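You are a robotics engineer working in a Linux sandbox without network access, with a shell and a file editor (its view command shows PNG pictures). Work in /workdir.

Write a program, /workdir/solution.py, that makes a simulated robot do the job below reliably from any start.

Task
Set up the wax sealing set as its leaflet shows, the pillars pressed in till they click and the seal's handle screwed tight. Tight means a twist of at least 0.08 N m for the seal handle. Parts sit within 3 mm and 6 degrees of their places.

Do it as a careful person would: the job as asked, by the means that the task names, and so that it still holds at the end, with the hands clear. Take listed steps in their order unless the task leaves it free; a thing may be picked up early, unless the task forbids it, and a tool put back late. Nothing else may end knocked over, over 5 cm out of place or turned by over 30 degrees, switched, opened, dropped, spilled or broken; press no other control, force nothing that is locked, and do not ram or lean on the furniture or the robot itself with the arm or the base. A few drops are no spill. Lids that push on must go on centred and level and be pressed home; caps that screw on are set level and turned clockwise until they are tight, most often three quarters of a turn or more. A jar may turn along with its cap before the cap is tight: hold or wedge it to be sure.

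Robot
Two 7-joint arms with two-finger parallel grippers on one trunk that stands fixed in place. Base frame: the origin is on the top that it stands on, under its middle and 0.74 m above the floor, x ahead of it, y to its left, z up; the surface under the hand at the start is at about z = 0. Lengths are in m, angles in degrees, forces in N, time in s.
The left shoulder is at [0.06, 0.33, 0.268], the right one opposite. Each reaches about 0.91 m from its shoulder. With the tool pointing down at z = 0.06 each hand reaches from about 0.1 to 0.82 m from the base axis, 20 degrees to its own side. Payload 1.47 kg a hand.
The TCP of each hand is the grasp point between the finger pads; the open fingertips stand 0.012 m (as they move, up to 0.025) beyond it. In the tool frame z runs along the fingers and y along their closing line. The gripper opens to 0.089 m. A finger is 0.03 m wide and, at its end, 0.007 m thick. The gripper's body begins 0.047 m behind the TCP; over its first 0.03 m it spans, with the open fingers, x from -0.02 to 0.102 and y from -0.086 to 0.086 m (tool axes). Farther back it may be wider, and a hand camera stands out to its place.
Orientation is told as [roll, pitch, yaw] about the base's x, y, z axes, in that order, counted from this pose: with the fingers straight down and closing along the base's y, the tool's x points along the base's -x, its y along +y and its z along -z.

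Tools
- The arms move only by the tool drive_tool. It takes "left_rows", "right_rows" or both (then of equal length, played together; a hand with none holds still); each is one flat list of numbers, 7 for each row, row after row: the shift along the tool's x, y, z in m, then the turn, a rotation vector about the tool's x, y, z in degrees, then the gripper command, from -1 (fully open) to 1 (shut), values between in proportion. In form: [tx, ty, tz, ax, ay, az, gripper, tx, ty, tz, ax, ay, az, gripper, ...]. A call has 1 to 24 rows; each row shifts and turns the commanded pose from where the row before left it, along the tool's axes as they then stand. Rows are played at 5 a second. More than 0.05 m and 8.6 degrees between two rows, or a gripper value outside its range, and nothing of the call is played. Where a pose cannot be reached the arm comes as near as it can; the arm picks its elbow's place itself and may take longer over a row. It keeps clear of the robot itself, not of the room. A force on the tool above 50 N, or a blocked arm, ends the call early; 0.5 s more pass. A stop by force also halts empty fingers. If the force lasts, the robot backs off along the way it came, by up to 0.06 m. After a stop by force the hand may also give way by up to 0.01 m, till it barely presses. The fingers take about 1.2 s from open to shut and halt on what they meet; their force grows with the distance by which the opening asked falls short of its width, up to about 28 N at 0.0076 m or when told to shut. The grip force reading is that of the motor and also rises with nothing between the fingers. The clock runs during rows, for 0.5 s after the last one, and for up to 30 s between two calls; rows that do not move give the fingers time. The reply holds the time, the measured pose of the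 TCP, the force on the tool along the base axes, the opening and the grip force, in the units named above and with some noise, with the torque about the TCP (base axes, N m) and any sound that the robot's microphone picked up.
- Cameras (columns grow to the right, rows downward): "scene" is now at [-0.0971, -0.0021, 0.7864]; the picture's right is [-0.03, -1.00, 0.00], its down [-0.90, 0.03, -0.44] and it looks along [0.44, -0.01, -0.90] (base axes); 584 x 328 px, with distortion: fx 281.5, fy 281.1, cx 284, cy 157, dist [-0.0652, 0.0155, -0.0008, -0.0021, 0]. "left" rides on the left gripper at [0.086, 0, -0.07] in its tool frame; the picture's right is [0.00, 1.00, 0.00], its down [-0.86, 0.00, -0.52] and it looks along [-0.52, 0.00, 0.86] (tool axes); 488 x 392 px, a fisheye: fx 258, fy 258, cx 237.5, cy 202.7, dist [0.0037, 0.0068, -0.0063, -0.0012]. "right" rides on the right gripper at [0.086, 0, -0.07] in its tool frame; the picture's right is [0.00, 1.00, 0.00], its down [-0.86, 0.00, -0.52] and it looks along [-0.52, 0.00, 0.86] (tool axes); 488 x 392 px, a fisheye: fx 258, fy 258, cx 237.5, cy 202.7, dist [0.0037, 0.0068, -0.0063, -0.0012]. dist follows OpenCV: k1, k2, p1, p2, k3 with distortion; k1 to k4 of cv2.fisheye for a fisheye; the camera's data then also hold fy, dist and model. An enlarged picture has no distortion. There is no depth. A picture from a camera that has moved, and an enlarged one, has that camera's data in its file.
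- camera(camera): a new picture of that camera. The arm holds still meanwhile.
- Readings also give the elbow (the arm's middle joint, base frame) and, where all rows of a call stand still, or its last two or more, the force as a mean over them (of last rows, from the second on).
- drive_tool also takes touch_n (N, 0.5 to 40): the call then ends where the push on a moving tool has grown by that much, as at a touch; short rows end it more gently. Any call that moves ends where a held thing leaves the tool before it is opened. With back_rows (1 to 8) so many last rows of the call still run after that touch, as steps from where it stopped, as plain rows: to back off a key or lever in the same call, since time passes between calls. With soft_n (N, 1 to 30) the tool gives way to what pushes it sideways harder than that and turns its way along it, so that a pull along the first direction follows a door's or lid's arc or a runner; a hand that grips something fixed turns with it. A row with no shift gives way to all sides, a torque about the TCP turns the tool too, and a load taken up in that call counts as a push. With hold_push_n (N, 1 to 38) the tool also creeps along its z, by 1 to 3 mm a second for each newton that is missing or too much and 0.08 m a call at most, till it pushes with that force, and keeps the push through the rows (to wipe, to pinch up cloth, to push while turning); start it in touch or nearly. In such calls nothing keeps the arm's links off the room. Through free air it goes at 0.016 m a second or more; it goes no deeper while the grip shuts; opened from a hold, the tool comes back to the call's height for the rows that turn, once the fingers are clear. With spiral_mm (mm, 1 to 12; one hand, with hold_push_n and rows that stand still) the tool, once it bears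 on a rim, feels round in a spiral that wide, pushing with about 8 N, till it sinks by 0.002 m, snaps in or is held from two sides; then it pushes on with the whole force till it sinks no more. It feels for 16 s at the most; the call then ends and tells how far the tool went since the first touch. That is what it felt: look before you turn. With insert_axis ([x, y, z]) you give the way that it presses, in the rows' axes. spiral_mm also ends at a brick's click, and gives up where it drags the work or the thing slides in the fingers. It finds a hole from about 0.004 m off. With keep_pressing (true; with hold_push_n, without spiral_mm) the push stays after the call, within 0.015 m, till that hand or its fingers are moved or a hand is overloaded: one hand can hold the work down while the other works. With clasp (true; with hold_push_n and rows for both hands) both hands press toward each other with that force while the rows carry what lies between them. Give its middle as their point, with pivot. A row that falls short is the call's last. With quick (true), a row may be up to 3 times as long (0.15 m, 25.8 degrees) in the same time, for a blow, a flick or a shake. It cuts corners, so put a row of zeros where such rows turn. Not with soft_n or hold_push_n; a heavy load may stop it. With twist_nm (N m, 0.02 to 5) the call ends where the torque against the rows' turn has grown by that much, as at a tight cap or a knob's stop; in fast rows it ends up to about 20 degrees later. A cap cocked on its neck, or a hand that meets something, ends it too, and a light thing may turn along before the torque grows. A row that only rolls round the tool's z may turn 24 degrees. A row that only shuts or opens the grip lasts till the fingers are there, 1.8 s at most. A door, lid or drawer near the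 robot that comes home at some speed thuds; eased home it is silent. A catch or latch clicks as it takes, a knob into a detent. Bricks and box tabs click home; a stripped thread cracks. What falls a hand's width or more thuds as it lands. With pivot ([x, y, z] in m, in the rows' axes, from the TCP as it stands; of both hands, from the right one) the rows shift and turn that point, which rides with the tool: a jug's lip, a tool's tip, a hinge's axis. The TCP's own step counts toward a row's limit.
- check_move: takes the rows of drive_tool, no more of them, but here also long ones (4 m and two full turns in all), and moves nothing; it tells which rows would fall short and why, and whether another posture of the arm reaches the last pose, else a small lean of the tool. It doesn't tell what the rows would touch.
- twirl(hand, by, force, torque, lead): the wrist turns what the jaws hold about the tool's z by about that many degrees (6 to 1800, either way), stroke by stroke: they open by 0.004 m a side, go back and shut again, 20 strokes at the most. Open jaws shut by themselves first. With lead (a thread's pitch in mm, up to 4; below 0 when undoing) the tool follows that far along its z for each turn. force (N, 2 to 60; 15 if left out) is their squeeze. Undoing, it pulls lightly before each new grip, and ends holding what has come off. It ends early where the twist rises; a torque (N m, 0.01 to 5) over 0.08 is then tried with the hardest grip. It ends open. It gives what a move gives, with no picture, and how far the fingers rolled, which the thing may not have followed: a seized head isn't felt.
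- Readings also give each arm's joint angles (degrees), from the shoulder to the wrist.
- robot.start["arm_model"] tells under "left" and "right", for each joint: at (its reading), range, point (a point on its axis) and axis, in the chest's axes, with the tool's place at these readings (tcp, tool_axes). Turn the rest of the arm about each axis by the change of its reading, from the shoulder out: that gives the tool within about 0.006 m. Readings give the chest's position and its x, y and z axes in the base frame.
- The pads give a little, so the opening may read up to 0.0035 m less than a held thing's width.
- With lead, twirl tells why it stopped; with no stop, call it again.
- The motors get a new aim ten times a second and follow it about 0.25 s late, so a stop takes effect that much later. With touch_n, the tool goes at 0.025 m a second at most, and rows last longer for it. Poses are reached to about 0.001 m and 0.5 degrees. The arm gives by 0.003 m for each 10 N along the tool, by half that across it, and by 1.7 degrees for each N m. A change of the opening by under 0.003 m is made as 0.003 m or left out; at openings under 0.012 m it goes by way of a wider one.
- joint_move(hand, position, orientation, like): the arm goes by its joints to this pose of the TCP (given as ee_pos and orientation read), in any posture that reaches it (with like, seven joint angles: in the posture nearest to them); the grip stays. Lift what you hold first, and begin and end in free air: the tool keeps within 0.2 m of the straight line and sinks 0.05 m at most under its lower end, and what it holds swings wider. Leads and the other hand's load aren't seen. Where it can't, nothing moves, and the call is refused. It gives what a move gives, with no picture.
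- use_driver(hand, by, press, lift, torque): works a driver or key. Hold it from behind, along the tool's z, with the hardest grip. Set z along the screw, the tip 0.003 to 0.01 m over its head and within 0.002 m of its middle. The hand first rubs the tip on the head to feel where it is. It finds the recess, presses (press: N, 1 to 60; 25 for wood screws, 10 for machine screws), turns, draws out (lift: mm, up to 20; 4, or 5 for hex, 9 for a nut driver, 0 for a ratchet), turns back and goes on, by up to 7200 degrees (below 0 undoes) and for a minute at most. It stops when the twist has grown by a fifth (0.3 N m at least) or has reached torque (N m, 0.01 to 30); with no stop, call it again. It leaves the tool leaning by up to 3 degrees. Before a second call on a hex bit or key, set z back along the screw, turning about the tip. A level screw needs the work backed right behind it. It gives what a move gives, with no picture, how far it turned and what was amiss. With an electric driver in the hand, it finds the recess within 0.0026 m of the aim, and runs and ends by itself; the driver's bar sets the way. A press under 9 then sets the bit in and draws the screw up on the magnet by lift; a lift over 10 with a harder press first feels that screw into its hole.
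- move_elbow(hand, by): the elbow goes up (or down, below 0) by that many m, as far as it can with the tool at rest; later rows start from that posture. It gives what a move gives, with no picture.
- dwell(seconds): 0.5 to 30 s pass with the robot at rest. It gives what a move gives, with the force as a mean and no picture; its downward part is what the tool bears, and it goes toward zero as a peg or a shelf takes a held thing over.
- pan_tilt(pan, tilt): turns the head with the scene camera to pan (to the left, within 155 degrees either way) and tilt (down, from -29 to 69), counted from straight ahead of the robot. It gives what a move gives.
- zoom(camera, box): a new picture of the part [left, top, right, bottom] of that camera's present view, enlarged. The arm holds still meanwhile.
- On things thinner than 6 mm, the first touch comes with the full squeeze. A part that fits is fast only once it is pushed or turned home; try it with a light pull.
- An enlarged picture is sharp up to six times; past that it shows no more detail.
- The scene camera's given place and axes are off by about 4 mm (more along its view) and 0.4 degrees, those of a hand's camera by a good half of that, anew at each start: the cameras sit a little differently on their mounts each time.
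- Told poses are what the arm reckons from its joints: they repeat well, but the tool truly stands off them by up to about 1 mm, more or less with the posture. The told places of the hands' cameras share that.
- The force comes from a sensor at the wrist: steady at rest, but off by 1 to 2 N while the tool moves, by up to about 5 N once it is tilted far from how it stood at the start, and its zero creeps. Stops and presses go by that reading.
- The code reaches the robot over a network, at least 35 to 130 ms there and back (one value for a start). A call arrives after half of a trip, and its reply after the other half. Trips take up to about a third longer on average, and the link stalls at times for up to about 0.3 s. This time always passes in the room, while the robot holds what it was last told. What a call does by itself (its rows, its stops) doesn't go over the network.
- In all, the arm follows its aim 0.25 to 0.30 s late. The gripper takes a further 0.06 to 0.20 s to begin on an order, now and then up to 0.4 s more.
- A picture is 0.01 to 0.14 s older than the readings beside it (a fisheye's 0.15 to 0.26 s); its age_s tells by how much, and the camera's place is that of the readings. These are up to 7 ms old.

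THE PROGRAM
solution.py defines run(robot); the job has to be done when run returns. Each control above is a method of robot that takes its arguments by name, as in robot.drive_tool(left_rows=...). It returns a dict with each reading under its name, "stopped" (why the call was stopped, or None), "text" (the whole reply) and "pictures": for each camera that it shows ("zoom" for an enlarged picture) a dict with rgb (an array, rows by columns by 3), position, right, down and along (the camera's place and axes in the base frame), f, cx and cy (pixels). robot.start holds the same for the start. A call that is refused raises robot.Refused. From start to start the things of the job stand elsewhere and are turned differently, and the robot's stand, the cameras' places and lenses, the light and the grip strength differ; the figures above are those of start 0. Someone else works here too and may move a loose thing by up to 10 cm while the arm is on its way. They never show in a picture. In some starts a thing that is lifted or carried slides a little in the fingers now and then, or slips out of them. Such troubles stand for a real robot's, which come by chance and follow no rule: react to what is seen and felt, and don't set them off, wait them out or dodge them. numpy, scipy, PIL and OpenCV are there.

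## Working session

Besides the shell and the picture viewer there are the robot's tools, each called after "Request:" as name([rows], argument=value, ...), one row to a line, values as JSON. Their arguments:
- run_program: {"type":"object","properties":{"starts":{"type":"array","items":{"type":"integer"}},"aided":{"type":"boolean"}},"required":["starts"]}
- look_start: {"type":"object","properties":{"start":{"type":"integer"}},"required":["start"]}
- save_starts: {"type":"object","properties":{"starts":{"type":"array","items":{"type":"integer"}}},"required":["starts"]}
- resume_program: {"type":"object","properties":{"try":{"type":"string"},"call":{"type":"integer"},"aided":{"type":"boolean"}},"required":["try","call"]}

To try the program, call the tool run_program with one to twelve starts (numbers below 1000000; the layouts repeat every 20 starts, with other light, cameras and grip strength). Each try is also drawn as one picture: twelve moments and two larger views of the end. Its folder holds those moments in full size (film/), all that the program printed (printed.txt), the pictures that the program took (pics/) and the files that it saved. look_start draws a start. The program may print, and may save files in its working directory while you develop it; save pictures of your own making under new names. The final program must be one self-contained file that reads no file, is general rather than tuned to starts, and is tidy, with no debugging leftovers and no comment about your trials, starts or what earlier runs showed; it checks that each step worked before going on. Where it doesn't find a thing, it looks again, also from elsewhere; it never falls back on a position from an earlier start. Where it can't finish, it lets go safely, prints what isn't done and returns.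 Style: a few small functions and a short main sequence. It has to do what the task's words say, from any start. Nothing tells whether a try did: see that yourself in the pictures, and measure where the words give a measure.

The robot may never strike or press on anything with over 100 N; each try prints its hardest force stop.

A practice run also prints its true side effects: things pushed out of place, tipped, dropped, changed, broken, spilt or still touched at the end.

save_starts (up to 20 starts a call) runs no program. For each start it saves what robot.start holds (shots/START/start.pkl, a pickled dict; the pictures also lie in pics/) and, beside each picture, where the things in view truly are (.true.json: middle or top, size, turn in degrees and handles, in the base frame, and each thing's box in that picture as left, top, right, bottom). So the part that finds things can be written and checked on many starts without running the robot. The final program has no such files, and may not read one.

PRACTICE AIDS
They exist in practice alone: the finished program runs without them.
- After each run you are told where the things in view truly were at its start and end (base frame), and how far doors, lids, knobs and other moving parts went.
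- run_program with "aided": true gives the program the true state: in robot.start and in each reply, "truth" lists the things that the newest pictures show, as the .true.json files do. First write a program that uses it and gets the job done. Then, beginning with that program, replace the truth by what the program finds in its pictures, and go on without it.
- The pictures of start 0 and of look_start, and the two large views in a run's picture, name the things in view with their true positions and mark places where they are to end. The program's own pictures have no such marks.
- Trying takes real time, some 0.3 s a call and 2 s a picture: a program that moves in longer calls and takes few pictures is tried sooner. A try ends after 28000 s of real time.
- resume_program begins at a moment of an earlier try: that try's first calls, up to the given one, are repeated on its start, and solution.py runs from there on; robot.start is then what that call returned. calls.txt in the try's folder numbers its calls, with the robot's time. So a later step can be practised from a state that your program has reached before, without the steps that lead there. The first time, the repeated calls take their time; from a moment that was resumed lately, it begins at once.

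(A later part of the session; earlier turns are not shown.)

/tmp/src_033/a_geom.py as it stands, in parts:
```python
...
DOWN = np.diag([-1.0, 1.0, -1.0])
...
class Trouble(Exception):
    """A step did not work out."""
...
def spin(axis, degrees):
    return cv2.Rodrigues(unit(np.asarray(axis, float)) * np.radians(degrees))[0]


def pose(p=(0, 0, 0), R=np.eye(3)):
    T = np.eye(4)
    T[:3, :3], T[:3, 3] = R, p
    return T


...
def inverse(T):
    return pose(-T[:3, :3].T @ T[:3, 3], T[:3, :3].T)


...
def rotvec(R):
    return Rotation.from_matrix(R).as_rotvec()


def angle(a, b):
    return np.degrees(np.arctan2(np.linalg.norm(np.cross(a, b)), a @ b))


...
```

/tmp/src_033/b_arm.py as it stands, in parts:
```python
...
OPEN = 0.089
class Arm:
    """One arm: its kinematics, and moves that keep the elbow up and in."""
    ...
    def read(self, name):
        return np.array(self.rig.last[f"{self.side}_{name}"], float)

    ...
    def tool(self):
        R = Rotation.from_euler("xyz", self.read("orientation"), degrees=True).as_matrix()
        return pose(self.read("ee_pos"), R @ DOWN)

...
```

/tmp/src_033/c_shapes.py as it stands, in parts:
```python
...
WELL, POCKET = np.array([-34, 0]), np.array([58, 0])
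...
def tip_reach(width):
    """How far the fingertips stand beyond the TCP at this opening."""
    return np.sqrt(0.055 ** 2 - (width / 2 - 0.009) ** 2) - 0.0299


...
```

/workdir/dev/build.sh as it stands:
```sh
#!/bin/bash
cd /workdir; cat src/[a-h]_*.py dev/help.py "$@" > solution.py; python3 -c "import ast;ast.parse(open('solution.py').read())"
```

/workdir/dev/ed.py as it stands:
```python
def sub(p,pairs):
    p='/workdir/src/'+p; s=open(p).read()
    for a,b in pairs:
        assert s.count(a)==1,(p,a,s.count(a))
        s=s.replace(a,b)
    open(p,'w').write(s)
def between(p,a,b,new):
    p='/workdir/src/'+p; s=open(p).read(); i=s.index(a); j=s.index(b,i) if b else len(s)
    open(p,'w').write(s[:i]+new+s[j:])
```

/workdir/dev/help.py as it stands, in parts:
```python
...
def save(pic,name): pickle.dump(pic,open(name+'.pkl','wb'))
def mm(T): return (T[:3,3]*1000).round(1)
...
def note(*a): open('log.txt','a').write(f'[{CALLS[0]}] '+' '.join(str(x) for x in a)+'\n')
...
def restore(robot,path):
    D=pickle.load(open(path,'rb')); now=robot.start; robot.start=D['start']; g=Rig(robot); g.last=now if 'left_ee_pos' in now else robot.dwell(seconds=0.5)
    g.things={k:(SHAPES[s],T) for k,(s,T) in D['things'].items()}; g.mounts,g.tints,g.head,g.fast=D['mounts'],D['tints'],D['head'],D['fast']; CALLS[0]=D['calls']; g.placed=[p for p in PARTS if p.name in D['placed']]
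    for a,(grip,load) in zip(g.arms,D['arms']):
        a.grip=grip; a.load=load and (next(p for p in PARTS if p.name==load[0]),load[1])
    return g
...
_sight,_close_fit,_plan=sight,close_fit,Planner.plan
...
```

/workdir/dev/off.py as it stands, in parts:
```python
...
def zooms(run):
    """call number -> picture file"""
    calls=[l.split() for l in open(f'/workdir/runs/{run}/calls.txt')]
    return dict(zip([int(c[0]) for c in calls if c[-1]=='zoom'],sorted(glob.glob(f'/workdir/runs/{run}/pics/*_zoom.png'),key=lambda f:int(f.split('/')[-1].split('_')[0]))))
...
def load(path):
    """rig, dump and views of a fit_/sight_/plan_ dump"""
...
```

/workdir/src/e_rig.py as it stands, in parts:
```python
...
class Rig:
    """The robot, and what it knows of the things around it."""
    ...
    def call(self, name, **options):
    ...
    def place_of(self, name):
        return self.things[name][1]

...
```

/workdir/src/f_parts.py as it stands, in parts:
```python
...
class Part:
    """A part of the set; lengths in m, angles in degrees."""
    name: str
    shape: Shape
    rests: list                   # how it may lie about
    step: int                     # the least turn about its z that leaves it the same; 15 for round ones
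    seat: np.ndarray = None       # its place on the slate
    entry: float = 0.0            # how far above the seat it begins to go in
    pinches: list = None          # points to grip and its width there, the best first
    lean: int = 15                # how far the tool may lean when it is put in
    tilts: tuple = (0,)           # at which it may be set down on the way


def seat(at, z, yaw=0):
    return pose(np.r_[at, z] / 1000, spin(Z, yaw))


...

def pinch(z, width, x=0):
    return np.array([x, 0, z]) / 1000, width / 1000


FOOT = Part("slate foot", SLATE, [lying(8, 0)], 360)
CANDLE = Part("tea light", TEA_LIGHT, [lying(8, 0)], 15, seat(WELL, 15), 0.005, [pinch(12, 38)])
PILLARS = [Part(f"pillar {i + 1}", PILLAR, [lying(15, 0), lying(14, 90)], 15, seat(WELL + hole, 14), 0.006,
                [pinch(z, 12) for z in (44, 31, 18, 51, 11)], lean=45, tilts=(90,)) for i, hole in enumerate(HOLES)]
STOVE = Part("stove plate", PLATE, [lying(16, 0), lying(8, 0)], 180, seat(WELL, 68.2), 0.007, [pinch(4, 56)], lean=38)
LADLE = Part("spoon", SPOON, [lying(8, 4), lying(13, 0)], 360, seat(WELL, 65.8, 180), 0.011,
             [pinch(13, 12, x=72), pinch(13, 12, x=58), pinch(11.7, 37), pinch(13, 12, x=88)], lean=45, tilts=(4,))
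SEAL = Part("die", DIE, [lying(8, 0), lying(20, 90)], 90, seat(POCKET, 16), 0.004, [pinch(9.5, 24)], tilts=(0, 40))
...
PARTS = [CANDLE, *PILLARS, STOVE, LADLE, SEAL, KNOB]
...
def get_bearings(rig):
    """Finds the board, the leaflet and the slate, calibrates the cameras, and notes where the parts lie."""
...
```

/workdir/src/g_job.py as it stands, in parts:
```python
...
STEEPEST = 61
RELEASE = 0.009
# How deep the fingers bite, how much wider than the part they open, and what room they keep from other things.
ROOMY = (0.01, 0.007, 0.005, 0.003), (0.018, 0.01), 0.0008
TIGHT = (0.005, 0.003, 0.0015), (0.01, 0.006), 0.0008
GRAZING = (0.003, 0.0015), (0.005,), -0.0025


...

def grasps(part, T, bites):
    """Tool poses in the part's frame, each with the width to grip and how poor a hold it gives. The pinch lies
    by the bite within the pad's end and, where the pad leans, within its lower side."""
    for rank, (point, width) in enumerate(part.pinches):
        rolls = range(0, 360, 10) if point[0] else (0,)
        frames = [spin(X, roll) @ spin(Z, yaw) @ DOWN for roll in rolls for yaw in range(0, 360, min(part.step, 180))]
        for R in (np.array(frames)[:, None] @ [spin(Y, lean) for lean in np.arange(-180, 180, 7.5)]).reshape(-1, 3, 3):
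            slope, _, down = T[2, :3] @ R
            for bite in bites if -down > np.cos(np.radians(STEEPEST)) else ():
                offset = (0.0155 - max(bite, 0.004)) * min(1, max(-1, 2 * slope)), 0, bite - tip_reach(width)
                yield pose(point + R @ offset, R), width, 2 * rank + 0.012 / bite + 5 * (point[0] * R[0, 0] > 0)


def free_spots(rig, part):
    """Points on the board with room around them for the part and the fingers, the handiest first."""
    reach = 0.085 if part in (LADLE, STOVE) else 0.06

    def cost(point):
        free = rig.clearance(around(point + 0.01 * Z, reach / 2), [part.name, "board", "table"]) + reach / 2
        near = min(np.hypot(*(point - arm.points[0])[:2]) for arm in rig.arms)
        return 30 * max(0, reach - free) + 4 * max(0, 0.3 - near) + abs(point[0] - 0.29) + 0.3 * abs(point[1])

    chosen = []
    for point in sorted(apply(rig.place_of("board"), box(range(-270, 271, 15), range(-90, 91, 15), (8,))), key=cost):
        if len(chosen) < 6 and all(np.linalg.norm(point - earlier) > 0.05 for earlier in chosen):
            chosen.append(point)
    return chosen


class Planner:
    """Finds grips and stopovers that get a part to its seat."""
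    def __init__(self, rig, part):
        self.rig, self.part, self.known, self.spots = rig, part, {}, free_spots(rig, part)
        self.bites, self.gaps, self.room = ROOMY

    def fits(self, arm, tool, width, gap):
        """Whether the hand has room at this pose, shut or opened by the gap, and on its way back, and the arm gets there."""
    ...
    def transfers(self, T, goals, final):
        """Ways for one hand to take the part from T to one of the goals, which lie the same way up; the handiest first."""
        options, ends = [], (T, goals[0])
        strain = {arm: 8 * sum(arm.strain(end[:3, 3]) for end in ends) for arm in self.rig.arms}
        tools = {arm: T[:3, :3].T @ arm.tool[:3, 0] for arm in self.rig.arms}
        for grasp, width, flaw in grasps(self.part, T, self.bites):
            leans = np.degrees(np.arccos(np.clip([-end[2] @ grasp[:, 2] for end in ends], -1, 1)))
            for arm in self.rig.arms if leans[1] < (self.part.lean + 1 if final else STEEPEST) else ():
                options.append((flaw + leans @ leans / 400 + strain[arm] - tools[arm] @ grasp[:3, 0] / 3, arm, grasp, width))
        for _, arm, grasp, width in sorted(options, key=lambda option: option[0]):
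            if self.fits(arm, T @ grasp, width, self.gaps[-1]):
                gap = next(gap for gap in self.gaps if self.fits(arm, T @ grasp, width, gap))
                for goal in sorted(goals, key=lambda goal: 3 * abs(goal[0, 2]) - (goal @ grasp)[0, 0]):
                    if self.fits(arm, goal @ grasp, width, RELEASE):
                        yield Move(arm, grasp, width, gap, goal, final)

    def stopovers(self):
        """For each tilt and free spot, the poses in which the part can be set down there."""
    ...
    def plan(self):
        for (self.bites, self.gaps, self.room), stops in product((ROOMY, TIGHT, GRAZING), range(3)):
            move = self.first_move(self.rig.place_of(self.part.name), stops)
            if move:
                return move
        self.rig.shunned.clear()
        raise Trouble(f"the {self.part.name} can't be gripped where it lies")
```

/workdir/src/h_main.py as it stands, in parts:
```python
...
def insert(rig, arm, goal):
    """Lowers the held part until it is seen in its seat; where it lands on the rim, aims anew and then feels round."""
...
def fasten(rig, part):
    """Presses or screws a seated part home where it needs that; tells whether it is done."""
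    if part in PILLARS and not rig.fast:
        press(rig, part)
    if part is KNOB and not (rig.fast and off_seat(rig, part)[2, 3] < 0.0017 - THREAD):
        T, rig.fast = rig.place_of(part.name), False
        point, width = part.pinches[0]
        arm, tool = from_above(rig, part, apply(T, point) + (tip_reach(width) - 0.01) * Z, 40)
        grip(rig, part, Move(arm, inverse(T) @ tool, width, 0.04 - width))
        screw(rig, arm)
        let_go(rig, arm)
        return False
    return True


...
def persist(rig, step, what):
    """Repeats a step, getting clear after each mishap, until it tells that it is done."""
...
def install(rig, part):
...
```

View /tmp/a.png

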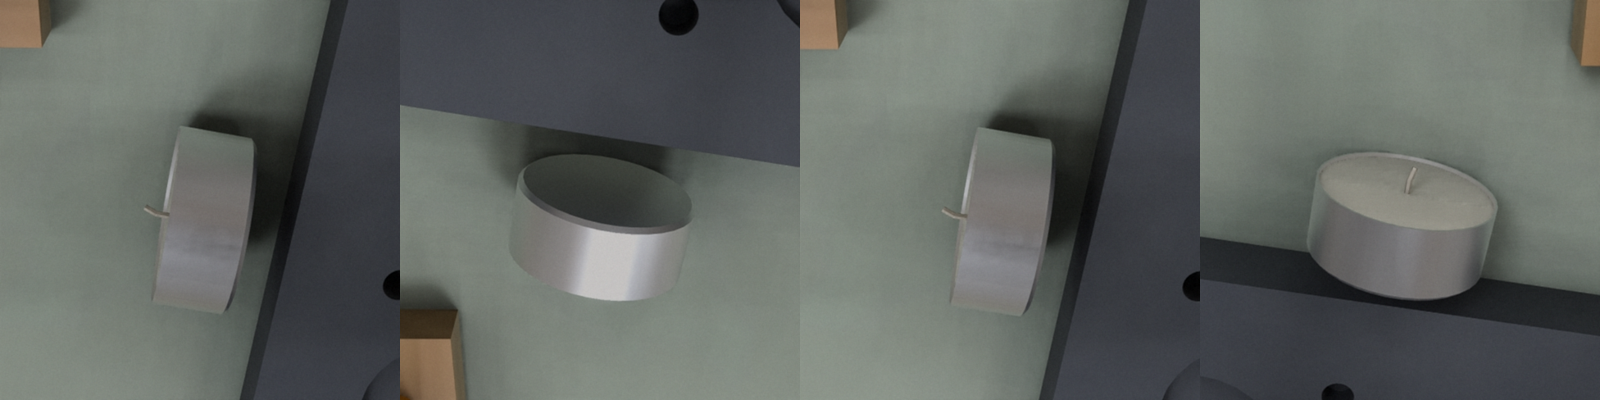

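```bash
cd /workdir && cat > dev/u4.py <<'EOF'
import sys; sys.path.insert(0,'/workdir/dev')
from off import *
from collections import Counter
np.set_printoptions(suppress=True,linewidth=200,precision=3)
g,D,vs,part=load('/workdir/runs/035_start8/plan_236.pkl'); g.shunned=[]
P=Planner(g,part); T=g.place_of(part.name); goals=next(P.stopovers()); C=Counter()
for grasp,w,flaw in grasps(part,T,P.bites):
    leans=[angle(-Z,(e@grasp)[:3,2]) for e in (T,goals[0])]
    if leans[1]>61: continue
    a=[P.fits(arm,T@grasp,w,0.01) for arm in g.arms]
    room=lambda tool,gap:[v for k,v in P.known.items() if k[0]==(tool.round(3)+0.0).tobytes() and k[2]==gap]
    b=[any(P.fits(arm,G@grasp,w,RELEASE) for G in goals) for arm in g.arms]
    C[round(leans[0]),tuple(room(T@grasp,0.01)),*map(bool,a),'|',*b]+=1
for k,v in sorted(C.items()): print(k,v)
print(T[:3,0])
EOF
python3 dev/u4.py
```

```text
(30, (False,), False, False, '|', False, False) 18
(30, (True,), True, True, '|', False, False) 22
(37, (False,), False, False, '|', False, False) 76
(37, (True,), False, False, '|', False, False) 46
(37, (True,), False, True, '|', False, False) 5
(37, (True,), True, False, '|', False, False) 24
(37, (True,), True, True, '|', False, False) 49
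(45, (False,), False, False, '|', False, False) 100
(45, (True,), False, False, '|', False, False) 72
(45, (True,), False, True, '|', False, False) 30
(45, (True,), True, False, '|', False, False) 39
(45, (True,), True, True, '|', False, False) 39
(52, (False,), False, False, '|', False, False) 158
(52, (True,), False, False, '|', False, False) 59
(52, (True,), False, True, '|', False, False) 22
(52, (True,), True, False, '|', False, False) 16
(52, (True,), True, True, '|', False, False) 25
(60, (False,), False, False, '|', False, False) 176
(60, (True,), False, False, '|', False, False) 83
(60, (True,), False, True, '|', False, False) 2
(60, (True,), True, False, '|', False, False) 11
(60, (True,), True, True, '|', False, False) 8
[ 0.689  0.725 -0.   ]
```

```bash
cd /workdir && python3 - <<'EOF'
import sys; sys.path.insert(0,'dev')
from ed import *
between('g_job.py','def grasps(','def free_spots','''def grasps(part, ends, bites, sides):
    """Tool poses in the part's frame, each with the width to grip and how poor a hold it gives. The pinch lies by
    the bite within the pad's end, and within the side that is lower at one of the ends of the move, or a given one."""
    for rank, (point, width, rolls) in enumerate(part.pinches):
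        frames = [spin(Z, yaw) @ spin(X, roll) @ DOWN for roll in rolls for yaw in range(0, 360, min(part.step, 180))]
        frames = (np.array(frames)[:, None] @ [spin(Y, lean) for lean in np.arange(-180, 180, 7.5)]).reshape(-1, 3, 3)
        for R in frames[np.sort(np.unique(frames.round(3) + 0.0, axis=0, return_index=True)[1])]:
            slopes, _, downs = np.transpose([T[2, :3] @ R for T in ends])
            if -downs.max() > np.cos(np.radians(STEEPEST)):
                for (order, side), bite in product(enumerate(dict.fromkeys([*np.clip(2 * slopes, -1, 1).round(1), *sides])), bites):
                    offset = (0.0155 - max(bite, 0.004)) * side, 0, bite - tip_reach(width)
                    yield pose(point + R @ offset, R), width, 2 * rank + 2 * order + 0.012 / bite + 5 * (point[0] * R[0, 0] > 0)


''')
sub('g_job.py',[
('''# How deep the fingers bite, how much wider than the part they open, and what room they keep from other things.
ROOMY = (0.01, 0.007, 0.005, 0.003), (0.018, 0.01), 0.0008
TIGHT = (0.005, 0.003, 0.0015), (0.01, 0.006), 0.0008
GRAZING = (0.003, 0.0015), (0.005,), -0.0025
''','''# How deep the fingers bite and with which sides of their pads, how much wider than the part they open,
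# and what room they keep from other things.
ROOMY = (0.01, 0.007, 0.005, 0.003), (), (0.018, 0.01), 0.0008
TIGHT = (0.005, 0.003, 0.0015), (0, -1, 1), (0.01, 0.006), 0.0008
GRAZING = (0.003, 0.0015), (0, -1, 1), (0.005,), -0.0025
'''),
('self.bites, self.gaps, self.room = ROOMY','self.bites, self.sides, self.gaps, self.room = ROOMY'),
('for (self.bites, self.gaps, self.room), stops','for (self.bites, self.sides, self.gaps, self.room), stops'),
('grasps(self.part, T, self.bites)','grasps(self.part, ends, self.bites, self.sides)'),
('if leans[1] < (self.part.lean + 1 if final else STEEPEST) else ()','if leans[1] < self.part.lean + 1 or not final else ()'),
])
sub('f_parts.py',[
('''def pinch(z, width, x=0):
    return np.array([x, 0, z]) / 1000, width / 1000
''','''def pinch(z, width, x=0, rolls=(0,)):
    return np.array([x, 0, z]) / 1000, width / 1000, rolls
'''),
('points to grip and its width there, the best first','points to grip, with its width there and the rolls about x that keep it; the best first'),
('15, seat(WELL, 15), 0.005, [pinch(12, 38)])','15, seat(WELL, 15), 0.005, [pinch(12, 38)], tilts=(0, 90))'),
('[pinch(z, 12) for z in (44, 31, 18, 51, 11)], lean=45, tilts=(90,)) for i','[pinch(z, 12) for z in (44, 31, 18, 51, 11)] + [pinch(31, 62, rolls=(90,))], lean=45, tilts=(90,))\n           for i'),
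('[pinch(13, 12, x=72), pinch(13, 12, x=58), pinch(11.7, 37), pinch(13, 12, x=88)], lean=45, tilts=(4,))',
 '[pinch(13, 12, x, range(0, 360, 10)) for x in (72, 58, 88)] + [pinch(11.7, 37)], lean=45, tilts=(4, -60))'),
])
sub('h_main.py',[('point, width = part.pinches[0]','point, width, _ = part.pinches[0]')])
EOF
dev/build.sh dev/none.py; cat > dev/u5.py <<'EOF'
import sys; sys.path.insert(0,'/workdir/dev')
from off import *
np.set_printoptions(suppress=True,linewidth=200,precision=3)
for f in sys.argv[1:]:
    g,D,vs,part=load('/workdir/runs/'+f); g.shunned=[]; t0=time.time(); P=Planner(g,part); T=g.place_of(part.name)
    try: m=S._plan(P); print(f,part.name,round(angle(T[:3,2],Z)),m.arm.side,m.final,mm(m.grasp),'lean',round(angle(-Z,(T@m.grasp)[:3,2])),round(angle(-Z,(m.goal@m.grasp)[:3,2])),m.width,m.gap,P.room,mm(m.goal),round(angle(m.goal[:3,2],Z)),round(time.time()-t0))
    except Trouble as e: print(f,e,round(time.time()-t0))
EOF
ls runs/035_start5/plan* | tail -3; python3 dev/u5.py 035_start8/plan_236.pkl 035_start13/plan_395.pkl 035_start0/plan_151.pkl 035_start0/plan_173.pkl > /tmp/o1 &  python3 dev/u5.py $(cd runs; ls 035_start5/plan* | head -1) $(cd runs; ls 033_start17/plan*) > /tmp/o2; wait; cat /tmp/o1 /tmp/o2
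```

```text
runs/035_start5/plan_227.pkl
runs/035_start5/plan_237.pkl
runs/035_start5/plan_45.pkl
035_start8/plan_236.pkl pillar 1 180 left False [-22.5   0.    7.5] lean 37 52 0.012 0.018 0.0008 [ 314.3 -150.1   13.8] 90 7
035_start13/plan_395.pkl pillar 3 180 left False [-22.5   0.    7.5] lean 37 52 0.012 0.018 0.0008 [183.2 -27.4  13.9] 90 23
035_start0/plan_151.pkl pillar 1 90 right False [-20.    0.    0.5] lean 0 0 0.012 0.01 0.0008 [ 360.  -282.5   13.9] 90 9
035_start0/plan_173.pkl pillar 1 90 right False [-21.3  -5.7  18. ] lean 15 15 0.012 0.005 -0.0025 [ 360.  -282.5   13.9] 90 21
035_start5/plan_119.pkl tea light 91 left False [-14.2   0.   12. ] lean 1 0 0.038 0.018 0.0008 [263.1 -23.5  26.9] 90 5
033_start17/plan_134.pkl pillar 2 0 left True [ 0.  0. 59.] lean 0 0 0.012 0.018 0.0008 [342.2  -7.   22. ] 0 0
033_start17/plan_164.pkl pillar 2 90 left False [-20.9  -1.5  31. ] lean 37 38 0.062 0.018 0.0008 [ 432.8 -117.5   14. ] 90 5
033_start17/plan_227.pkl pillar 3 0 left True [ 0.  0. 59.] lean 0 0 0.012 0.018 0.0008 [305.  -71.4  22. ] 0 0
033_start17/plan_293.pkl pillar 4 90 right False [-22.   0.  44.] lean 0 0 0.012 0.018 0.0008 [ 373.4 -359.7   13.9] 90 1
033_start17/plan_319.pkl pillar 4 90 left True [-23.7   0.   51.4] lean 45 45 0.012 0.018 0.0008 [343. -71.  22.] 0 0
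033_start17/plan_376.pkl stove plate 0 left True [ 0.   0.  15.7] lean 0 0 0.056 0.018 0.0008 [323.6 -39.2  76.2] 0 0
033_start17/plan_411.pkl spoon 4 left True [71.  0. 33.] lean 4 0 0.012 0.018 0.0008 [323.6 -39.2  73.8] 0 0
033_start17/plan_450.pkl die 0 right True [ 0.   0.  31.5] lean 0 0 0.024 0.018 0.0008 [ 324.8 -131.2   24. ] 0 1
033_start17/plan_493.pkl handle 83 right False [-20.8   5.6  56.7] lean 40 45 0.0245 0.01 0.0008 [252.2  76.    8. ] 0 0
033_start17/plan_516.pkl handle 0 right True [ 0.  0. 65.] lean 0 0 0.0245 0.018 0.0008 [ 324.8 -131.2   42. ] 0 0
033_start17/plan_52.pkl tea light 0 left True [ 0.   0.  31.2] lean 0 0 0.038 0.01 0.0008 [323.6 -39.2  23. ] 0 2
033_start17/plan_86.pkl pillar 1 0 left True [ 0.  0. 59.] lean 0 0 0.012 0.018 0.0008 [304.2  -7.4  22. ] 0 0
```

```bash
cd /workdir && cat > dev/drops.py <<'EOF'
# test harness: lets go of the first carries of some parts on the way
import os
_drive=Arm.drive
HR=np.random.default_rng(int(time.time()*1000)%100000+os.getpid())
def drive(self,path):
    if self.load and DROP.get(self.load[0].name,0)>0 and len(path)>2 and np.hypot(*(path[-1]-path[0])[:2,3])>0.03:
        DROP[self.load[0].name]-=1
        k=int(HR.integers(0,max(1,len(path)*0.8)))
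        rows,last=[],self.tool
        for i,T in enumerate((path+[path[-1]]*4)[:min(k+4,24)]):
            st=inverse(last)@T; rows+=[*st[:3,3],*np.degrees(rotvec(st[:3,:3])),self.grip if i<k else 1-2*(self.span+0.008)/OPEN]; last=T
        self.grip=rows[-1]
        self.rig.call('drive_tool',**{self.side+'_rows':[float(v) for v in rows]})
        note('DROPPED',self.load[0].name,self.read('ee_pos'))
        raise Trouble('test drop')
    return _drive(self,path)
Arm.drive=drive
_print=print; SAID=[]
def print(*a):
    t=' '.join(str(x) for x in a).replace('putting in the ','').replace('; trying again','')[:110]
    if t not in SAID[-1:]: _print(t)
    SAID.append(t)
    if len(SAID)>3 and len(set(SAID[-4:]))==1 and 'test drop' not in t: raise SystemError('stuck')
if ORDER:
    def run(robot):
        rig=restore(robot,RESUME) if RESUME else Rig(robot)
        try:
            if not RESUME: persist(rig, lambda: get_bearings(rig), "finding the set")
            for part in ORDER: install(rig,part)
            print('all done')
        except (Trouble,SystemError) as t: _print('gave up',t)
EOF
cat > dev/p.py <<'EOF'
DROP={p.name:1 for p in PARTS}; ORDER=[CANDLE,*PILLARS[:3]]; RESUME=None
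EOF
dev/build.sh dev/p.py dev/drops.py
```

```text
(no output)
```

Request:
run_program(starts=[1,2,4,6])

```text
start 1: the program ran to its end; ended at 1864 s after 957 calls; force stops 1, the hardest at 68 N; side effects: none; picture: runs/036_start1/film.png
truly, at the start (base frame, m): slate foot middle [0.312, -0.04, 0.018], turned 83.0 degrees; tea light middle [0.207, -0.002, 0.016], turned -116.0 degrees; stove plate middle [0.206, 0.187, 0.02], turned -89.0 degrees; melting spoon middle [0.312, -0.246, 0.023], turned -89.0 degrees; seal die middle [0.164, -0.288, 0.02], turned -121.0 degrees; brass pillar middle [0.305, 0.224, 0.046], turned -89.0 degrees; brass pillar middle [0.306, 0.179, 0.046], turned -89.0 degrees; brass pillar middle [0.306, 0.134, 0.046], turned -89.0 degrees; brass pillar middle [0.307, 0.089, 0.046], turned -89.0 degrees; seal handle middle [0.271, -0.364, 0.015], turned -32.0 degrees; sealing leaflet middle [0.513, 0.015, 0.133], turned -88.0 degrees; sealing project board middle [0.249, -0.047, 0.012], turned -89.0 degrees; painting cloth middle [0.261, 0.457, 0.02], its own corners [[0.243, 0.454, 0.001], [0.202, 0.376, 0.007], [0.306, 0.427, 0.001], [0.356, 0.563, 0.018]], 29% lying open
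truly, at the end (base frame, m): slate foot middle [0.312, -0.041, 0.018], turned 83.0 degrees; tea light middle [0.308, -0.075, 0.031], turned 87.0 degrees; stove plate middle [0.206, 0.187, 0.02], turned -89.0 degrees; melting spoon middle [0.312, -0.246, 0.023], turned -89.0 degrees; seal die middle [0.165, -0.288, 0.02], turned -121.0 degrees; brass pillar middle [0.323, -0.109, 0.052], turned -151.0 degrees; brass pillar middle [0.331, -0.045, 0.052], turned 9.0 degrees; brass pillar middle [0.286, -0.104, 0.052], turned 5.0 degrees; brass pillar middle [0.293, 0.061, 0.032], turned -11.0 degrees; seal handle middle [0.271, -0.364, 0.015], turned -33.0 degrees; sealing project board middle [0.249, -0.047, 0.012], turned -89.0 degrees; sealing leaflet middle [0.513, 0.015, 0.133], turned -88.0 degrees
tea light: test drop
pillar 1: test drop
pillar 1: pillar 1 does not click with this end down
pillar 2: test drop
pillar 2: pillar 2 does not click with this end down
pillar 3: test drop
pillar 3: pillar 3 does not click with this end down
pillar 3: the right hand was stopped: stopped in row 5 (right hand): the force on the tool passed its limit at
pillar 3: the pillar 3 can't be gripped where it lies
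all done

start 2: the program ran to its end; ended at 1066 s after 501 calls; force stops 0; side effects: none; picture: runs/036_start2/film.png
truly, at the start (base frame, m): slate foot middle [0.303, 0.017, 0.018], turned 141.0 degrees; tea light middle [0.162, -0.035, 0.013], turned -47.0 degrees; stove plate middle [0.254, 0.26, 0.02], turned -90.0 degrees; melting spoon middle [0.338, -0.187, 0.015], turned -46.0 degrees; seal die middle [0.312, -0.301, 0.015], turned -153.0 degrees; brass pillar middle [0.354, 0.296, 0.046], turned -90.0 degrees; brass pillar middle [0.354, 0.251, 0.046], turned -90.0 degrees; brass pillar middle [0.354, 0.206, 0.046], turned -90.0 degrees; brass pillar middle [0.354, 0.161, 0.046], turned -90.0 degrees; seal handle middle [0.219, -0.201, 0.019], turned -29.0 degrees; sealing leaflet middle [0.534, 0.008, 0.133], turned -92.0 degrees; sealing project board middle [0.294, 0.026, 0.012], turned -90.0 degrees; painting cloth middle [0.311, 0.507, 0.02], its own corners [[0.293, 0.504, 0.001], [0.252, 0.426, 0.007], [0.356, 0.477, 0.001], [0.406, 0.613, 0.018]], 29% lying open
truly, at the end (base frame, m): slate foot middle [0.303, 0.017, 0.018], turned 141.0 degrees; tea light middle [0.33, -0.005, 0.031], turned 3.0 degrees; stove plate middle [0.254, 0.26, 0.02], turned -90.0 degrees; melting spoon middle [0.338, -0.187, 0.015], turned -46.0 degrees; seal die middle [0.312, -0.301, 0.015], turned -153.0 degrees; brass pillar middle [0.354, 0.296, 0.046], turned -90.0 degrees; brass pillar middle [0.354, 0.251, 0.046], turned -90.0 degrees; brass pillar middle [0.436, 0.075, 0.006], turned 179.0 degrees; brass pillar middle [0.366, -0.01, 0.052], turned -58.0 degrees; seal handle middle [0.221, -0.197, 0.019], turned 40.0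 degrees; sealing leaflet middle [0.541, 0.008, 0.133], turned -93.0 degrees; sealing project board middle [0.294, 0.026, 0.012], turned -90.0 degrees; painting cloth middle [0.311, 0.507, 0.02], its own corners [[0.293, 0.504, 0.001], [0.252, 0.426, 0.007], [0.356, 0.477, 0.001], [0.406, 0.613, 0.018]], 29% lying open
tea light: test drop
pillar 1: test drop
pillar 1: the fingers missed the pillar 1
pillar 1: pillar 1 does not click with this end down
pillar 1: the pillar 1 can't be gripped where it lies
pillar 2: test drop
pillar 2: the fingers missed the pillar 2
gave up stuck

start 4: the program ran to its end; ended at 1062 s after 596 calls; force stops 0; side effects: none; picture: runs/036_start4/film.png
truly, at the start (base frame, m): slate foot middle [0.288, 0.031, 0.018], turned -77.0 degrees; tea light middle [0.398, 0.253, 0.016], turned -165.0 degrees; stove plate middle [0.254, 0.26, 0.02], turned -90.0 degrees; melting spoon middle [0.392, -0.172, 0.015], turned 95.0 degrees; seal die middle [0.219, -0.227, 0.02], turned 114.0 degrees; brass pillar middle [0.354, 0.296, 0.046], turned -90.0 degrees; brass pillar middle [0.354, 0.251, 0.046], turned -90.0 degrees; brass pillar middle [0.354, 0.206, 0.046], turned -90.0 degrees; brass pillar middle [0.354, 0.161, 0.046], turned -90.0 degrees; seal handle middle [0.166, -0.06, 0.015], turned -120.0 degrees; sealing leaflet middle [0.539, -0.058, 0.133], turned -93.0 degrees; painting cloth middle [0.311, 0.507, 0.02], its own corners [[0.293, 0.504, 0.001], [0.252, 0.426, 0.007], [0.356, 0.477, 0.001], [0.405, 0.613, 0.018]], 29% lying open; sealing project board middle [0.294, 0.026, 0.012], turned -90.0 degrees; label feeder middle [0.325, 0.732, 0.038], turned -90.0 degrees; address label middle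 [0.287, 0.732, 0.075], turned -90.0 degrees
truly, at the end (base frame, m): slate foot middle [0.288, 0.031, 0.018], turned -77.0 degrees; tea light middle [0.281, 0.064, 0.031], turned -140.0 degrees; stove plate middle [0.254, 0.26, 0.02], turned -90.0 degrees; melting spoon middle [0.392, -0.172, 0.015], turned 95.0 degrees; seal die middle [0.219, -0.227, 0.02], turned 114.0 degrees; brass pillar middle [0.354, 0.296, 0.046], turned -90.0 degrees; brass pillar middle [0.269, 0.029, 0.052], turned -13.0 degrees; brass pillar middle [0.254, 0.091, 0.052], turned 123.0 degrees; brass pillar middle [0.291, 0.1, 0.052], turned 99.0 degrees; seal handle middle [0.166, -0.06, 0.014], turned -119.0 degrees; sealing project board middle [0.294, 0.026, 0.012], turned -90.0 degrees; sealing leaflet middle [0.539, -0.058, 0.133], turned -93.0 degrees
tea light: test drop
pillar 1: test drop
pillar 1: the left hand was stopped: stopped in row 4 (left hand): the held thing left the tool; the commanded
pillar 2: test drop
pillar 2: the pillar 2 is no longer where it was
pillar 3: test drop
pillar 3: pillar 3 does not click with this end down
pillar 3: the left hand was stopped: stopped in row 7 (left hand): the held thing left the tool; the commanded
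all done

start 6: the program ran to its end; ended at 1474 s after 782 calls; force stops 0; side effects: none; picture: runs/036_start6/film.png
truly, at the start (base frame, m): slate foot middle [0.272, -0.008, 0.018], turned 90.0 degrees; tea light middle [0.244, 0.158, 0.016], turned -90.0 degrees; stove plate middle [0.243, 0.252, 0.02], turned -90.0 degrees; melting spoon middle [0.352, -0.182, 0.026], turned -161.0 degrees; seal die middle [0.33, -0.287, 0.02], turned 57.0 degrees; brass pillar middle [0.343, 0.289, 0.046], turned -90.0 degrees; brass pillar middle [0.343, 0.244, 0.046], turned -90.0 degrees; brass pillar middle [0.343, 0.199, 0.046], turned -90.0 degrees; brass pillar middle [0.344, 0.154, 0.046], turned -90.0 degrees; seal handle middle [0.2, -0.207, 0.019], turned 177.0 degrees; sealing leaflet middle [0.548, -0.042, 0.133], turned -94.0 degrees; sealing project board middle [0.284, 0.018, 0.012], turned -90.0 degrees; painting cloth middle [0.311, 0.507, 0.02], its own corners [[0.293, 0.504, 0.001], [0.252, 0.426, 0.007], [0.356, 0.477, 0.001], [0.406, 0.613, 0.018]], 29% lying open
truly, at the end (base frame, m): slate foot middle [0.273, -0.008, 0.018], turned 90.0 degrees; tea light middle [0.273, -0.041, 0.031], turned -165.0 degrees; stove plate middle [0.243, 0.252, 0.02], turned -90.0 degrees; melting spoon middle [0.352, -0.182, 0.026], turned -161.0 degrees; seal die middle [0.33, -0.287, 0.02], turned 57.0 degrees; brass pillar middle [0.343, 0.289, 0.046], turned -90.0 degrees; brass pillar middle [0.292, -0.01, 0.052], turned -8.0 degrees; brass pillar middle [0.254, -0.074, 0.052], turned 3.0 degrees; brass pillar middle [0.292, -0.074, 0.052], turned 75.0 degrees; seal handle middle [0.2, -0.209, 0.019], turned -131.0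 degrees; sealing project board middle [0.284, 0.018, 0.012], turned -90.0 degrees; sealing leaflet middle [0.55, -0.043, 0.133], turned -94.0 degrees; painting cloth middle [0.311, 0.507, 0.02], its own corners [[0.293, 0.504, 0.001], [0.252, 0.426, 0.007], [0.356, 0.477, 0.001], [0.406, 0.613, 0.018]], 29% lying open
tea light: test drop
pillar 1: test drop
pillar 1: pillar 1 does not click with this end down
pillar 2: test drop
pillar 2: pillar 2 does not click with this end down
pillar 2: the pillar 2 can't be gripped where it lies
pillar 3: test drop
pillar 3: pillar 3 does not click with this end down
all done
```

```bash
cd /workdir; cat > dev/ev.sh <<'EOF'
#!/bin/bash
# events digest: run [from call] [to call]
grep "DROPPED\|TROUBLE\|pressed\|\] plan\|\] fit \|gripped\|last look\|STOP.*limit\|HEARD.*thud" /workdir/runs/$1/log.txt | awk -v a=${2:-0} -v b=${3:-99999} '{n=substr($1,2)+0; if(n>=a&&n<=b) print}' | sed 's/  */ /g; s/\[ /[/g; s/ \]/]/g; s/putting in the //; s/gripped [0-9.]* z/gripped/; s/ M \[.*//' | cut -c1-${4:-135}
EOF
chmod +x dev/ev.sh; dev/ev.sh 036_start1 640 | grep -v "last look"; echo; dev/ev.sh 036_start2 100 | grep -v plantime
```

```text
[649] fit pillar 3 [348. 79. 21.7] 73.9 0.35
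[655] fit pillar 3 [339. 42.7 33.4] 110.3 0.75
[667] fit pillar 3 [351.8 99.7 11.5] 69.6 0.81
[672] fit pillar 3 [338.9 43. 33.3] 110.5 0.73
[672] plantime 7
[672] plan left False [-24.2 0. 25.6] [0. -75. 0.] 0.012 0.01 [174.5 -88.7 14.]
[680] gripped [0.3462, 0.0731, 0.047] w 0.012 F [-0.2, -0.1, -0.2]
[693] fit pillar 3 [172.2 -87.4 14.5] 90.2 0.77
[693] plan left True [-23.7 0. 51.4] [0. -45. 0.] 0.012 0.018 [331. -44. 21.9]
[701] gripped [0.1975, -0.0432, 0.038] w 0.0115 F [0.0, -0.3, -0.3]
[723] fit pillar 3 [331.4 -44.2 21.5] 0.0 0.82
[745] pressed 18 [-3.4 5.6 44.6] [-0.2 -1. 0.4] False
[746] TROUBLE pillar 3 pillar 3 does not click with this end down
[757] fit pillar 3 [331.8 -44.1 81.7] 180.0 0.76
[757] plantime 23
[757] plan right False [-23.7 0. 3.6] [-166.3 0. 68.9] 0.012 0.018 [220. -28.6 14.]
[769] gripped [0.3213, -0.0657, 0.0778] w 0.012 F [-1.5, 1.9, -0.4]
[774] STOP drive_tool stopped in row 5 (right hand): the force on the tool passed its limit at 68 N (the readings are from after the st
[774] TROUBLE pillar 3 the right hand was stopped: stopped in row 5 (right hand): the force on the tool passed its limit at 68 N (the r
[795] fit pillar 3 [331.6 -44.3 82.3] 180.0 0.81
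[795] plantime 33
[795] TROUBLE pillar 3 the pillar 3 can't be gripped where it lies
[806] fit pillar 3 [331.4 -44.1 82.3] 180.0 0.81
[806] plantime 19
[806] plan left False [-23.7 0. 10.6] [-166.3 0. 68.9] 0.012 0.01 [231.4 13.7 14.]
[820] gripped [0.3229, -0.0662, 0.0713] w 0.012 F [0.0, 1.9, 0.3]
[835] fit pillar 3 [232.9 13.3 14.6] 89.7 0.78
[835] plan right False [-20. 0. 44.] [-0. -90. -0.] 0.012 0.018 [158.6 69.8 14.]
[848] gripped [0.1961, -0.0081, 0.0346] w 0.0115 F [-1.4, 2.2, -0.2]
[862] fit pillar 3 [160.1 67.9 13.2] 89.7 0.78
[862] plan right False [-22. 0. 44.] [-127.3 0. 127.3] 0.012 0.018 [189. -28.6 14.]
[869] gripped [0.1823, 0.0307, 0.0349] w 0.012 F [-1.4, 2.6, -0.4]
[883] fit pillar 3 [190.3 -28.1 13.3] 90.1 0.77
[883] plan left False [-22. 0. 44.] [-127.3 0. 127.3] 0.012 0.018 [189. -28.6 14.]
[897] gripped [0.2115, 0.0089, 0.0351] w 0.0115 F [0.4, 1.1, 0.5]
[910] fit pillar 3 [221.3 24.8 14.6] 90.1 0.74
[910] plan left True [-23.7 0. 51.4] [0. -45. 0.] 0.012 0.018 [331. -44. 21.9]
[920] gripped [0.2166, 0.0141, 0.0385] w 0.012 F [0.4, 0.1, -0.2]
[941] fit pillar 3 [331.2 -45. 22.7] 0.0 0.75
[956] pressed 10 [-0.7 3.6 23.1] [0.1 1.4 1.5] True

[116] fit tea light [329.8 -5.2 37.5] 180.0 0.77
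[121] fit slate foot [303.6 16.6 8.] 0.0 0.85
[126] fit tea light [330.2 -5.2 21.5] 0.0 0.84
[132] fit pillar 1 [354.6 161.4 76.6] 180.0 0.75
[132] plan left True [0. 0. 59.] [0. 0. 150.] 0.012 0.018 [366.7 -10.4 22.]
[135] last look [-0.2 0.3 0.] 0.72 1.0
[139] gripped [0.3549, 0.1604, 0.0724] w 0.012 F [0.0, -0.2, 0.2]
[142] DROPPED pillar 1 [0.3669 -0.0106 0.1147]
[142] TROUBLE pillar 1 test drop
[153] fit pillar 1 [423.1 53.5 6.3] 92.8 0.39
[159] fit pillar 1 [422.4 4.3 6.] 89.7 0.75
[159] plan left False [-20.6 -3.9 31.] [57.1 -85.5 -85.5] 0.062 0.01 [250. -66.6 13.9]
[167] last look [-0. -0.7 -0.4] 0.51 1.0
[170] gripped [0.4262, 0.0335, 0.0316] w 0.072 F [-0.1, -0.1, -0.4]
[171] TROUBLE pillar 1 the fingers missed the pillar 1
[180] fit pillar 1 [422.4 4.9 6.5] 89.6 0.77
[180] plan right False [-21.1 -1.2 31.] [57.1 -85.5 -85.5] 0.062 0.006 [250. -66.6 13.9]
[188] last look [-0. 0.4 -0.5] 0.55 1.0
[192] gripped [0.4233, 0.0354, 0.0287] w 0.062 F [-0.4, 0.5, 3.3]
[209] fit pillar 1 [276.9 -121.8 14.1] 89.7 0.72
[209] plan right True [-23.7 0. 38.4] [0. -45. 0.] 0.012 0.018 [366.7 -10.4 22.]
[218] last look [-0. -0.2 0.7] 0.75 1.0
[221] gripped [0.2652, -0.1023, 0.0381] w 0.012 F [0.6, 0.4, 0.3]
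[258] fit pillar 1 [367.2 -10.8 21.5] 0.0 0.75
[281] pressed 18 [-4.1 -3.1 45.7] [0.3 -0.4 0.1] False
[282] TROUBLE pillar 1 pillar 1 does not click with this end down
[291] fit pillar 1 [367.5 -10.4 83.8] 180.0 0.67
[291] TROUBLE pillar 1 the pillar 1 can't be gripped where it lies
[297] fit pillar 1 [367.5 -10.6 83.1] 180.0 0.74
[297] TROUBLE pillar 1 the pillar 1 can't be gripped where it lies
[303] fit pillar 1 [367.7 -10.4 83.4] 180.0 0.69
[303] plan left False [-22.5 0. 20.5] [-170.4 0. 57.9] 0.012 0.018 [281. -66.6 13.9]
[310] last look [0.2 -0. -0.] 0.77 1.0
[314] gripped [0.3804, -0.0298, 0.0628] w 0.012 F [0.7, -0.4, 0.5]
[329] fit pillar 1 [248.3 -118.1 12.8] 89.7 0.68
[329] plan left False [-22. 0. 44.] [-127.3 0. 127.3] 0.012 0.018 [265.5 -124.4 13.9]
[332] last look [0. -0.2 -0.4] 0.7 1.0
[335] gripped [0.2575, -0.1027, 0.0341] w 0.0116 F [1.1, -0.7, -0.2]
[349] fit pillar 1 [265.7 -123.4 15.1] 90.2 0.66
[349] plan left True [-23.7 0. 51.4] [0. -45. 0.] 0.012 0.018 [366.7 -10.4 22.]
[353] last look [-0. -0.4 0.1] 0.79 1.0
[356] gripped [0.2659, -0.0724, 0.0388] w 0.0116 F [0.0, -0.4, -0.8]
[379] fit pillar 1 [367.2 -9.8 84.6] 180.0 0.68
[394] pressed 10 [-0.5 2.1 22.2] [-1. -0.1 1.3] True
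[402] fit pillar 2 [354.6 207.2 76.4] 180.0 0.71
[402] plan left True [0. 0. 59.] [-0. -0. -165.] 0.012 0.018 [342.7 -39.9 22.]
[407] last look [-1.1 -0.6 0.] 0.73 1.0
[411] gripped [0.3544, 0.2058, 0.0733] w 0.0116 F [0.3, -0.1, -0.1]
[414] DROPPED pillar 2 [0.3442 -0.0098 0.144]
[414] TROUBLE pillar 2 test drop
[422] fit pillar 2 [341.8 -11.4 23.9] 48.7 0.0
[432] fit pillar 2 [436.2 43.3 7.1] 90.1 0.76
[432] plan left False [-21.3 5.7 44.] [-11.8 -89.4 -11.8] 0.012 0.005 [265.5 -124.4 13.9]
[436] last look [0. -0.1 -0.] 0.87 1.0
[439] gripped [0.4296, 0.0871, 0.0383] w 0.0164 F [0.5, -0.8, -0.1]
[440] TROUBLE pillar 2 the fingers missed the pillar 2
[449] fit pillar 2 [435.8 43.4 6.8] 89.9 0.78
[449] plan left False [-21.3 5.7 44.] [-119.3 15.7 119.3] 0.012 0.005 [265.5 -62.4 13.9]
[454] last look [0. 0.3 0.2] 0.81 1.0
[456] gripped [0.4295, 0.0871, 0.0349] w 0.0172 F [0.4, -0.5, 0.3]
[457] TROUBLE pillar 2 the fingers missed the pillar 2
[470] fit pillar 2 [437.4 105.1 6.7] 90.0 0.74
[470] plan right False [-21.3 5.7 44.] [-119.3 15.7 119.3] 0.012 0.005 [265.5 -124.4 13.9]
[478] last look [0. 0.5 0.5] 0.76 1.0
[481] gripped [0.4296, 0.0876, 0.0326] w 0.0168 F [0.6, 0.5, 0.9]
[482] TROUBLE pillar 2 the fingers missed the pillar 2
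[492] fit pillar 2 [437.2 105.2 6.7] 90.0 0.75
[492] plan right False [-23.4 6.3 43.5] [-13.7 -104.3 -10.5] 0.012 0.005 [265.5 -62.4 13.9]
[498] last look [0. 0.2 0.1] 0.77 1.0
[500] gripped [0.4296, 0.0868, 0.0341] w 0.0168 F [-0.1, 0.7, 1.0]
```

```bash
cd /workdir && grep -A2 "^77[0-9] " runs/036_start1/trace.txt | grep -v "joints allow\|^--" | cut -c1-330; cat > dev/u6.py <<'EOF'
import sys; sys.path.insert(0,'/workdir/dev')
from off import *
ims=[]
for a in sys.argv[1:]:
    run,k=a.split(':'); z=zooms(run); k=max(x for x in z if x<=int(k)); im=Image.open(z[k]).convert('RGB'); im.thumbnail((480,480)); ims.append(im)
n=min(4,len(ims)); o=Image.new('RGB',(480*n,480*((len(ims)+n-1)//n)))
for i,im in enumerate(ims): o.paste(im,(i%n*480,i//n*480))
o.save('/tmp/a.png')
EOF
python3 dev/u6.py 036_start1:757 036_start1:795 036_start2:432 036_start2:436
```

```text
770 drive_tool right n=5 [0.3214, -0.0657, 0.0897] [0.2, -45.1, 65.3] q=[19.9, -12.5, 24.8, 161.8, 126.6, 23.6, 39.4] w=0.012 F=[-1.5, 1.5, -1.1]  []
771 drive_tool right n=3 [0.3215, -0.0656, 0.1099] [0.2, -45.1, 65.3] q=[22.5, -17.6, 23.5, 163.0, 119.3, 22.4, 49.1] w=0.012 F=[-1.7, 1.6, -1.5]  []
772 drive_tool right n=24 [0.2522, -0.0386, 0.1094] [-38.0, 19.2, -145.1] q=[20.3, -18.6, 22.2, 163.0, 81.1, 42.5, -66.5] w=0.012 F=[-1.5, 1.6, -1.2]  []
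773 drive_tool right n=13 [0.2182, -0.0251, 0.11] [-0.3, 45.1, -60.0] q=[22.9, -13.1, 18.1, 159.0, 70.9, 52.0, -135.0] w=0.012 F=[-1.7, 1.6, -1.0]  []
774 drive_tool right n=5 [0.2165, -0.0239, 0.0512] [1.0, 43.7, -59.3] q=[24.5, -0.2, 19.9, 157.8, 80.7, 42.6, -148.1] w=0.012 F=[-1.8, 1.6, -1.3]  []
      stops so far: 1, the hardest at 68 N
775 drive_tool right n=5 [0.2169, -0.0244, 0.112] [1.0, 43.7, -59.4] q=[23.8, -14.8, 18.7, 159.6, 71.1, 50.7, -133.9] w=0.012 F=[-1.9, 1.3, -1.2]  []
      stops so far: 1, the hardest at 68 N
776 drive_tool right n=24 [0.2867, -0.0513, 0.1112] [-37.9, -18.7, 150.5] q=[21.5, -20.5, 24.2, 164.7, 95.1, 31.3, -2.5] w=0.012 F=[-1.9, 1.6, -0.8]  []
      stops so far: 1, the hardest at 68 N
777 drive_tool right n=13 [0.3218, -0.0653, 0.1114] [0.4, -45.3, 65.4] q=[23.8, -17.7, 22.0, 163.0, 118.8, 22.4, 49.3] w=0.012 F=[-2.0, 1.6, -0.9]  []
      stops so far: 1, the hardest at 68 N
778 drive_tool right n=3 [0.3207, -0.0654, 0.1027] [0.1, -44.8, 65.1] q=[23.0, -15.7, 23.2, 162.4, 122.5, 21.8, 45.6] w=0.012 F=[-2.0, 1.7, -1.0]  []
      stops so far: 1, the hardest at 68 N
779 drive_tool right n=24 [0.3208, -0.0662, 0.0796] [0.2, -45.0, 65.3] q=[19.8, -9.8, 24.1, 161.3, 129.9, 24.1, 34.6] w=0.012 F=[-1.7, 1.4, -1.0]  []
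      stops so far: 1, the hardest at 68 N
```

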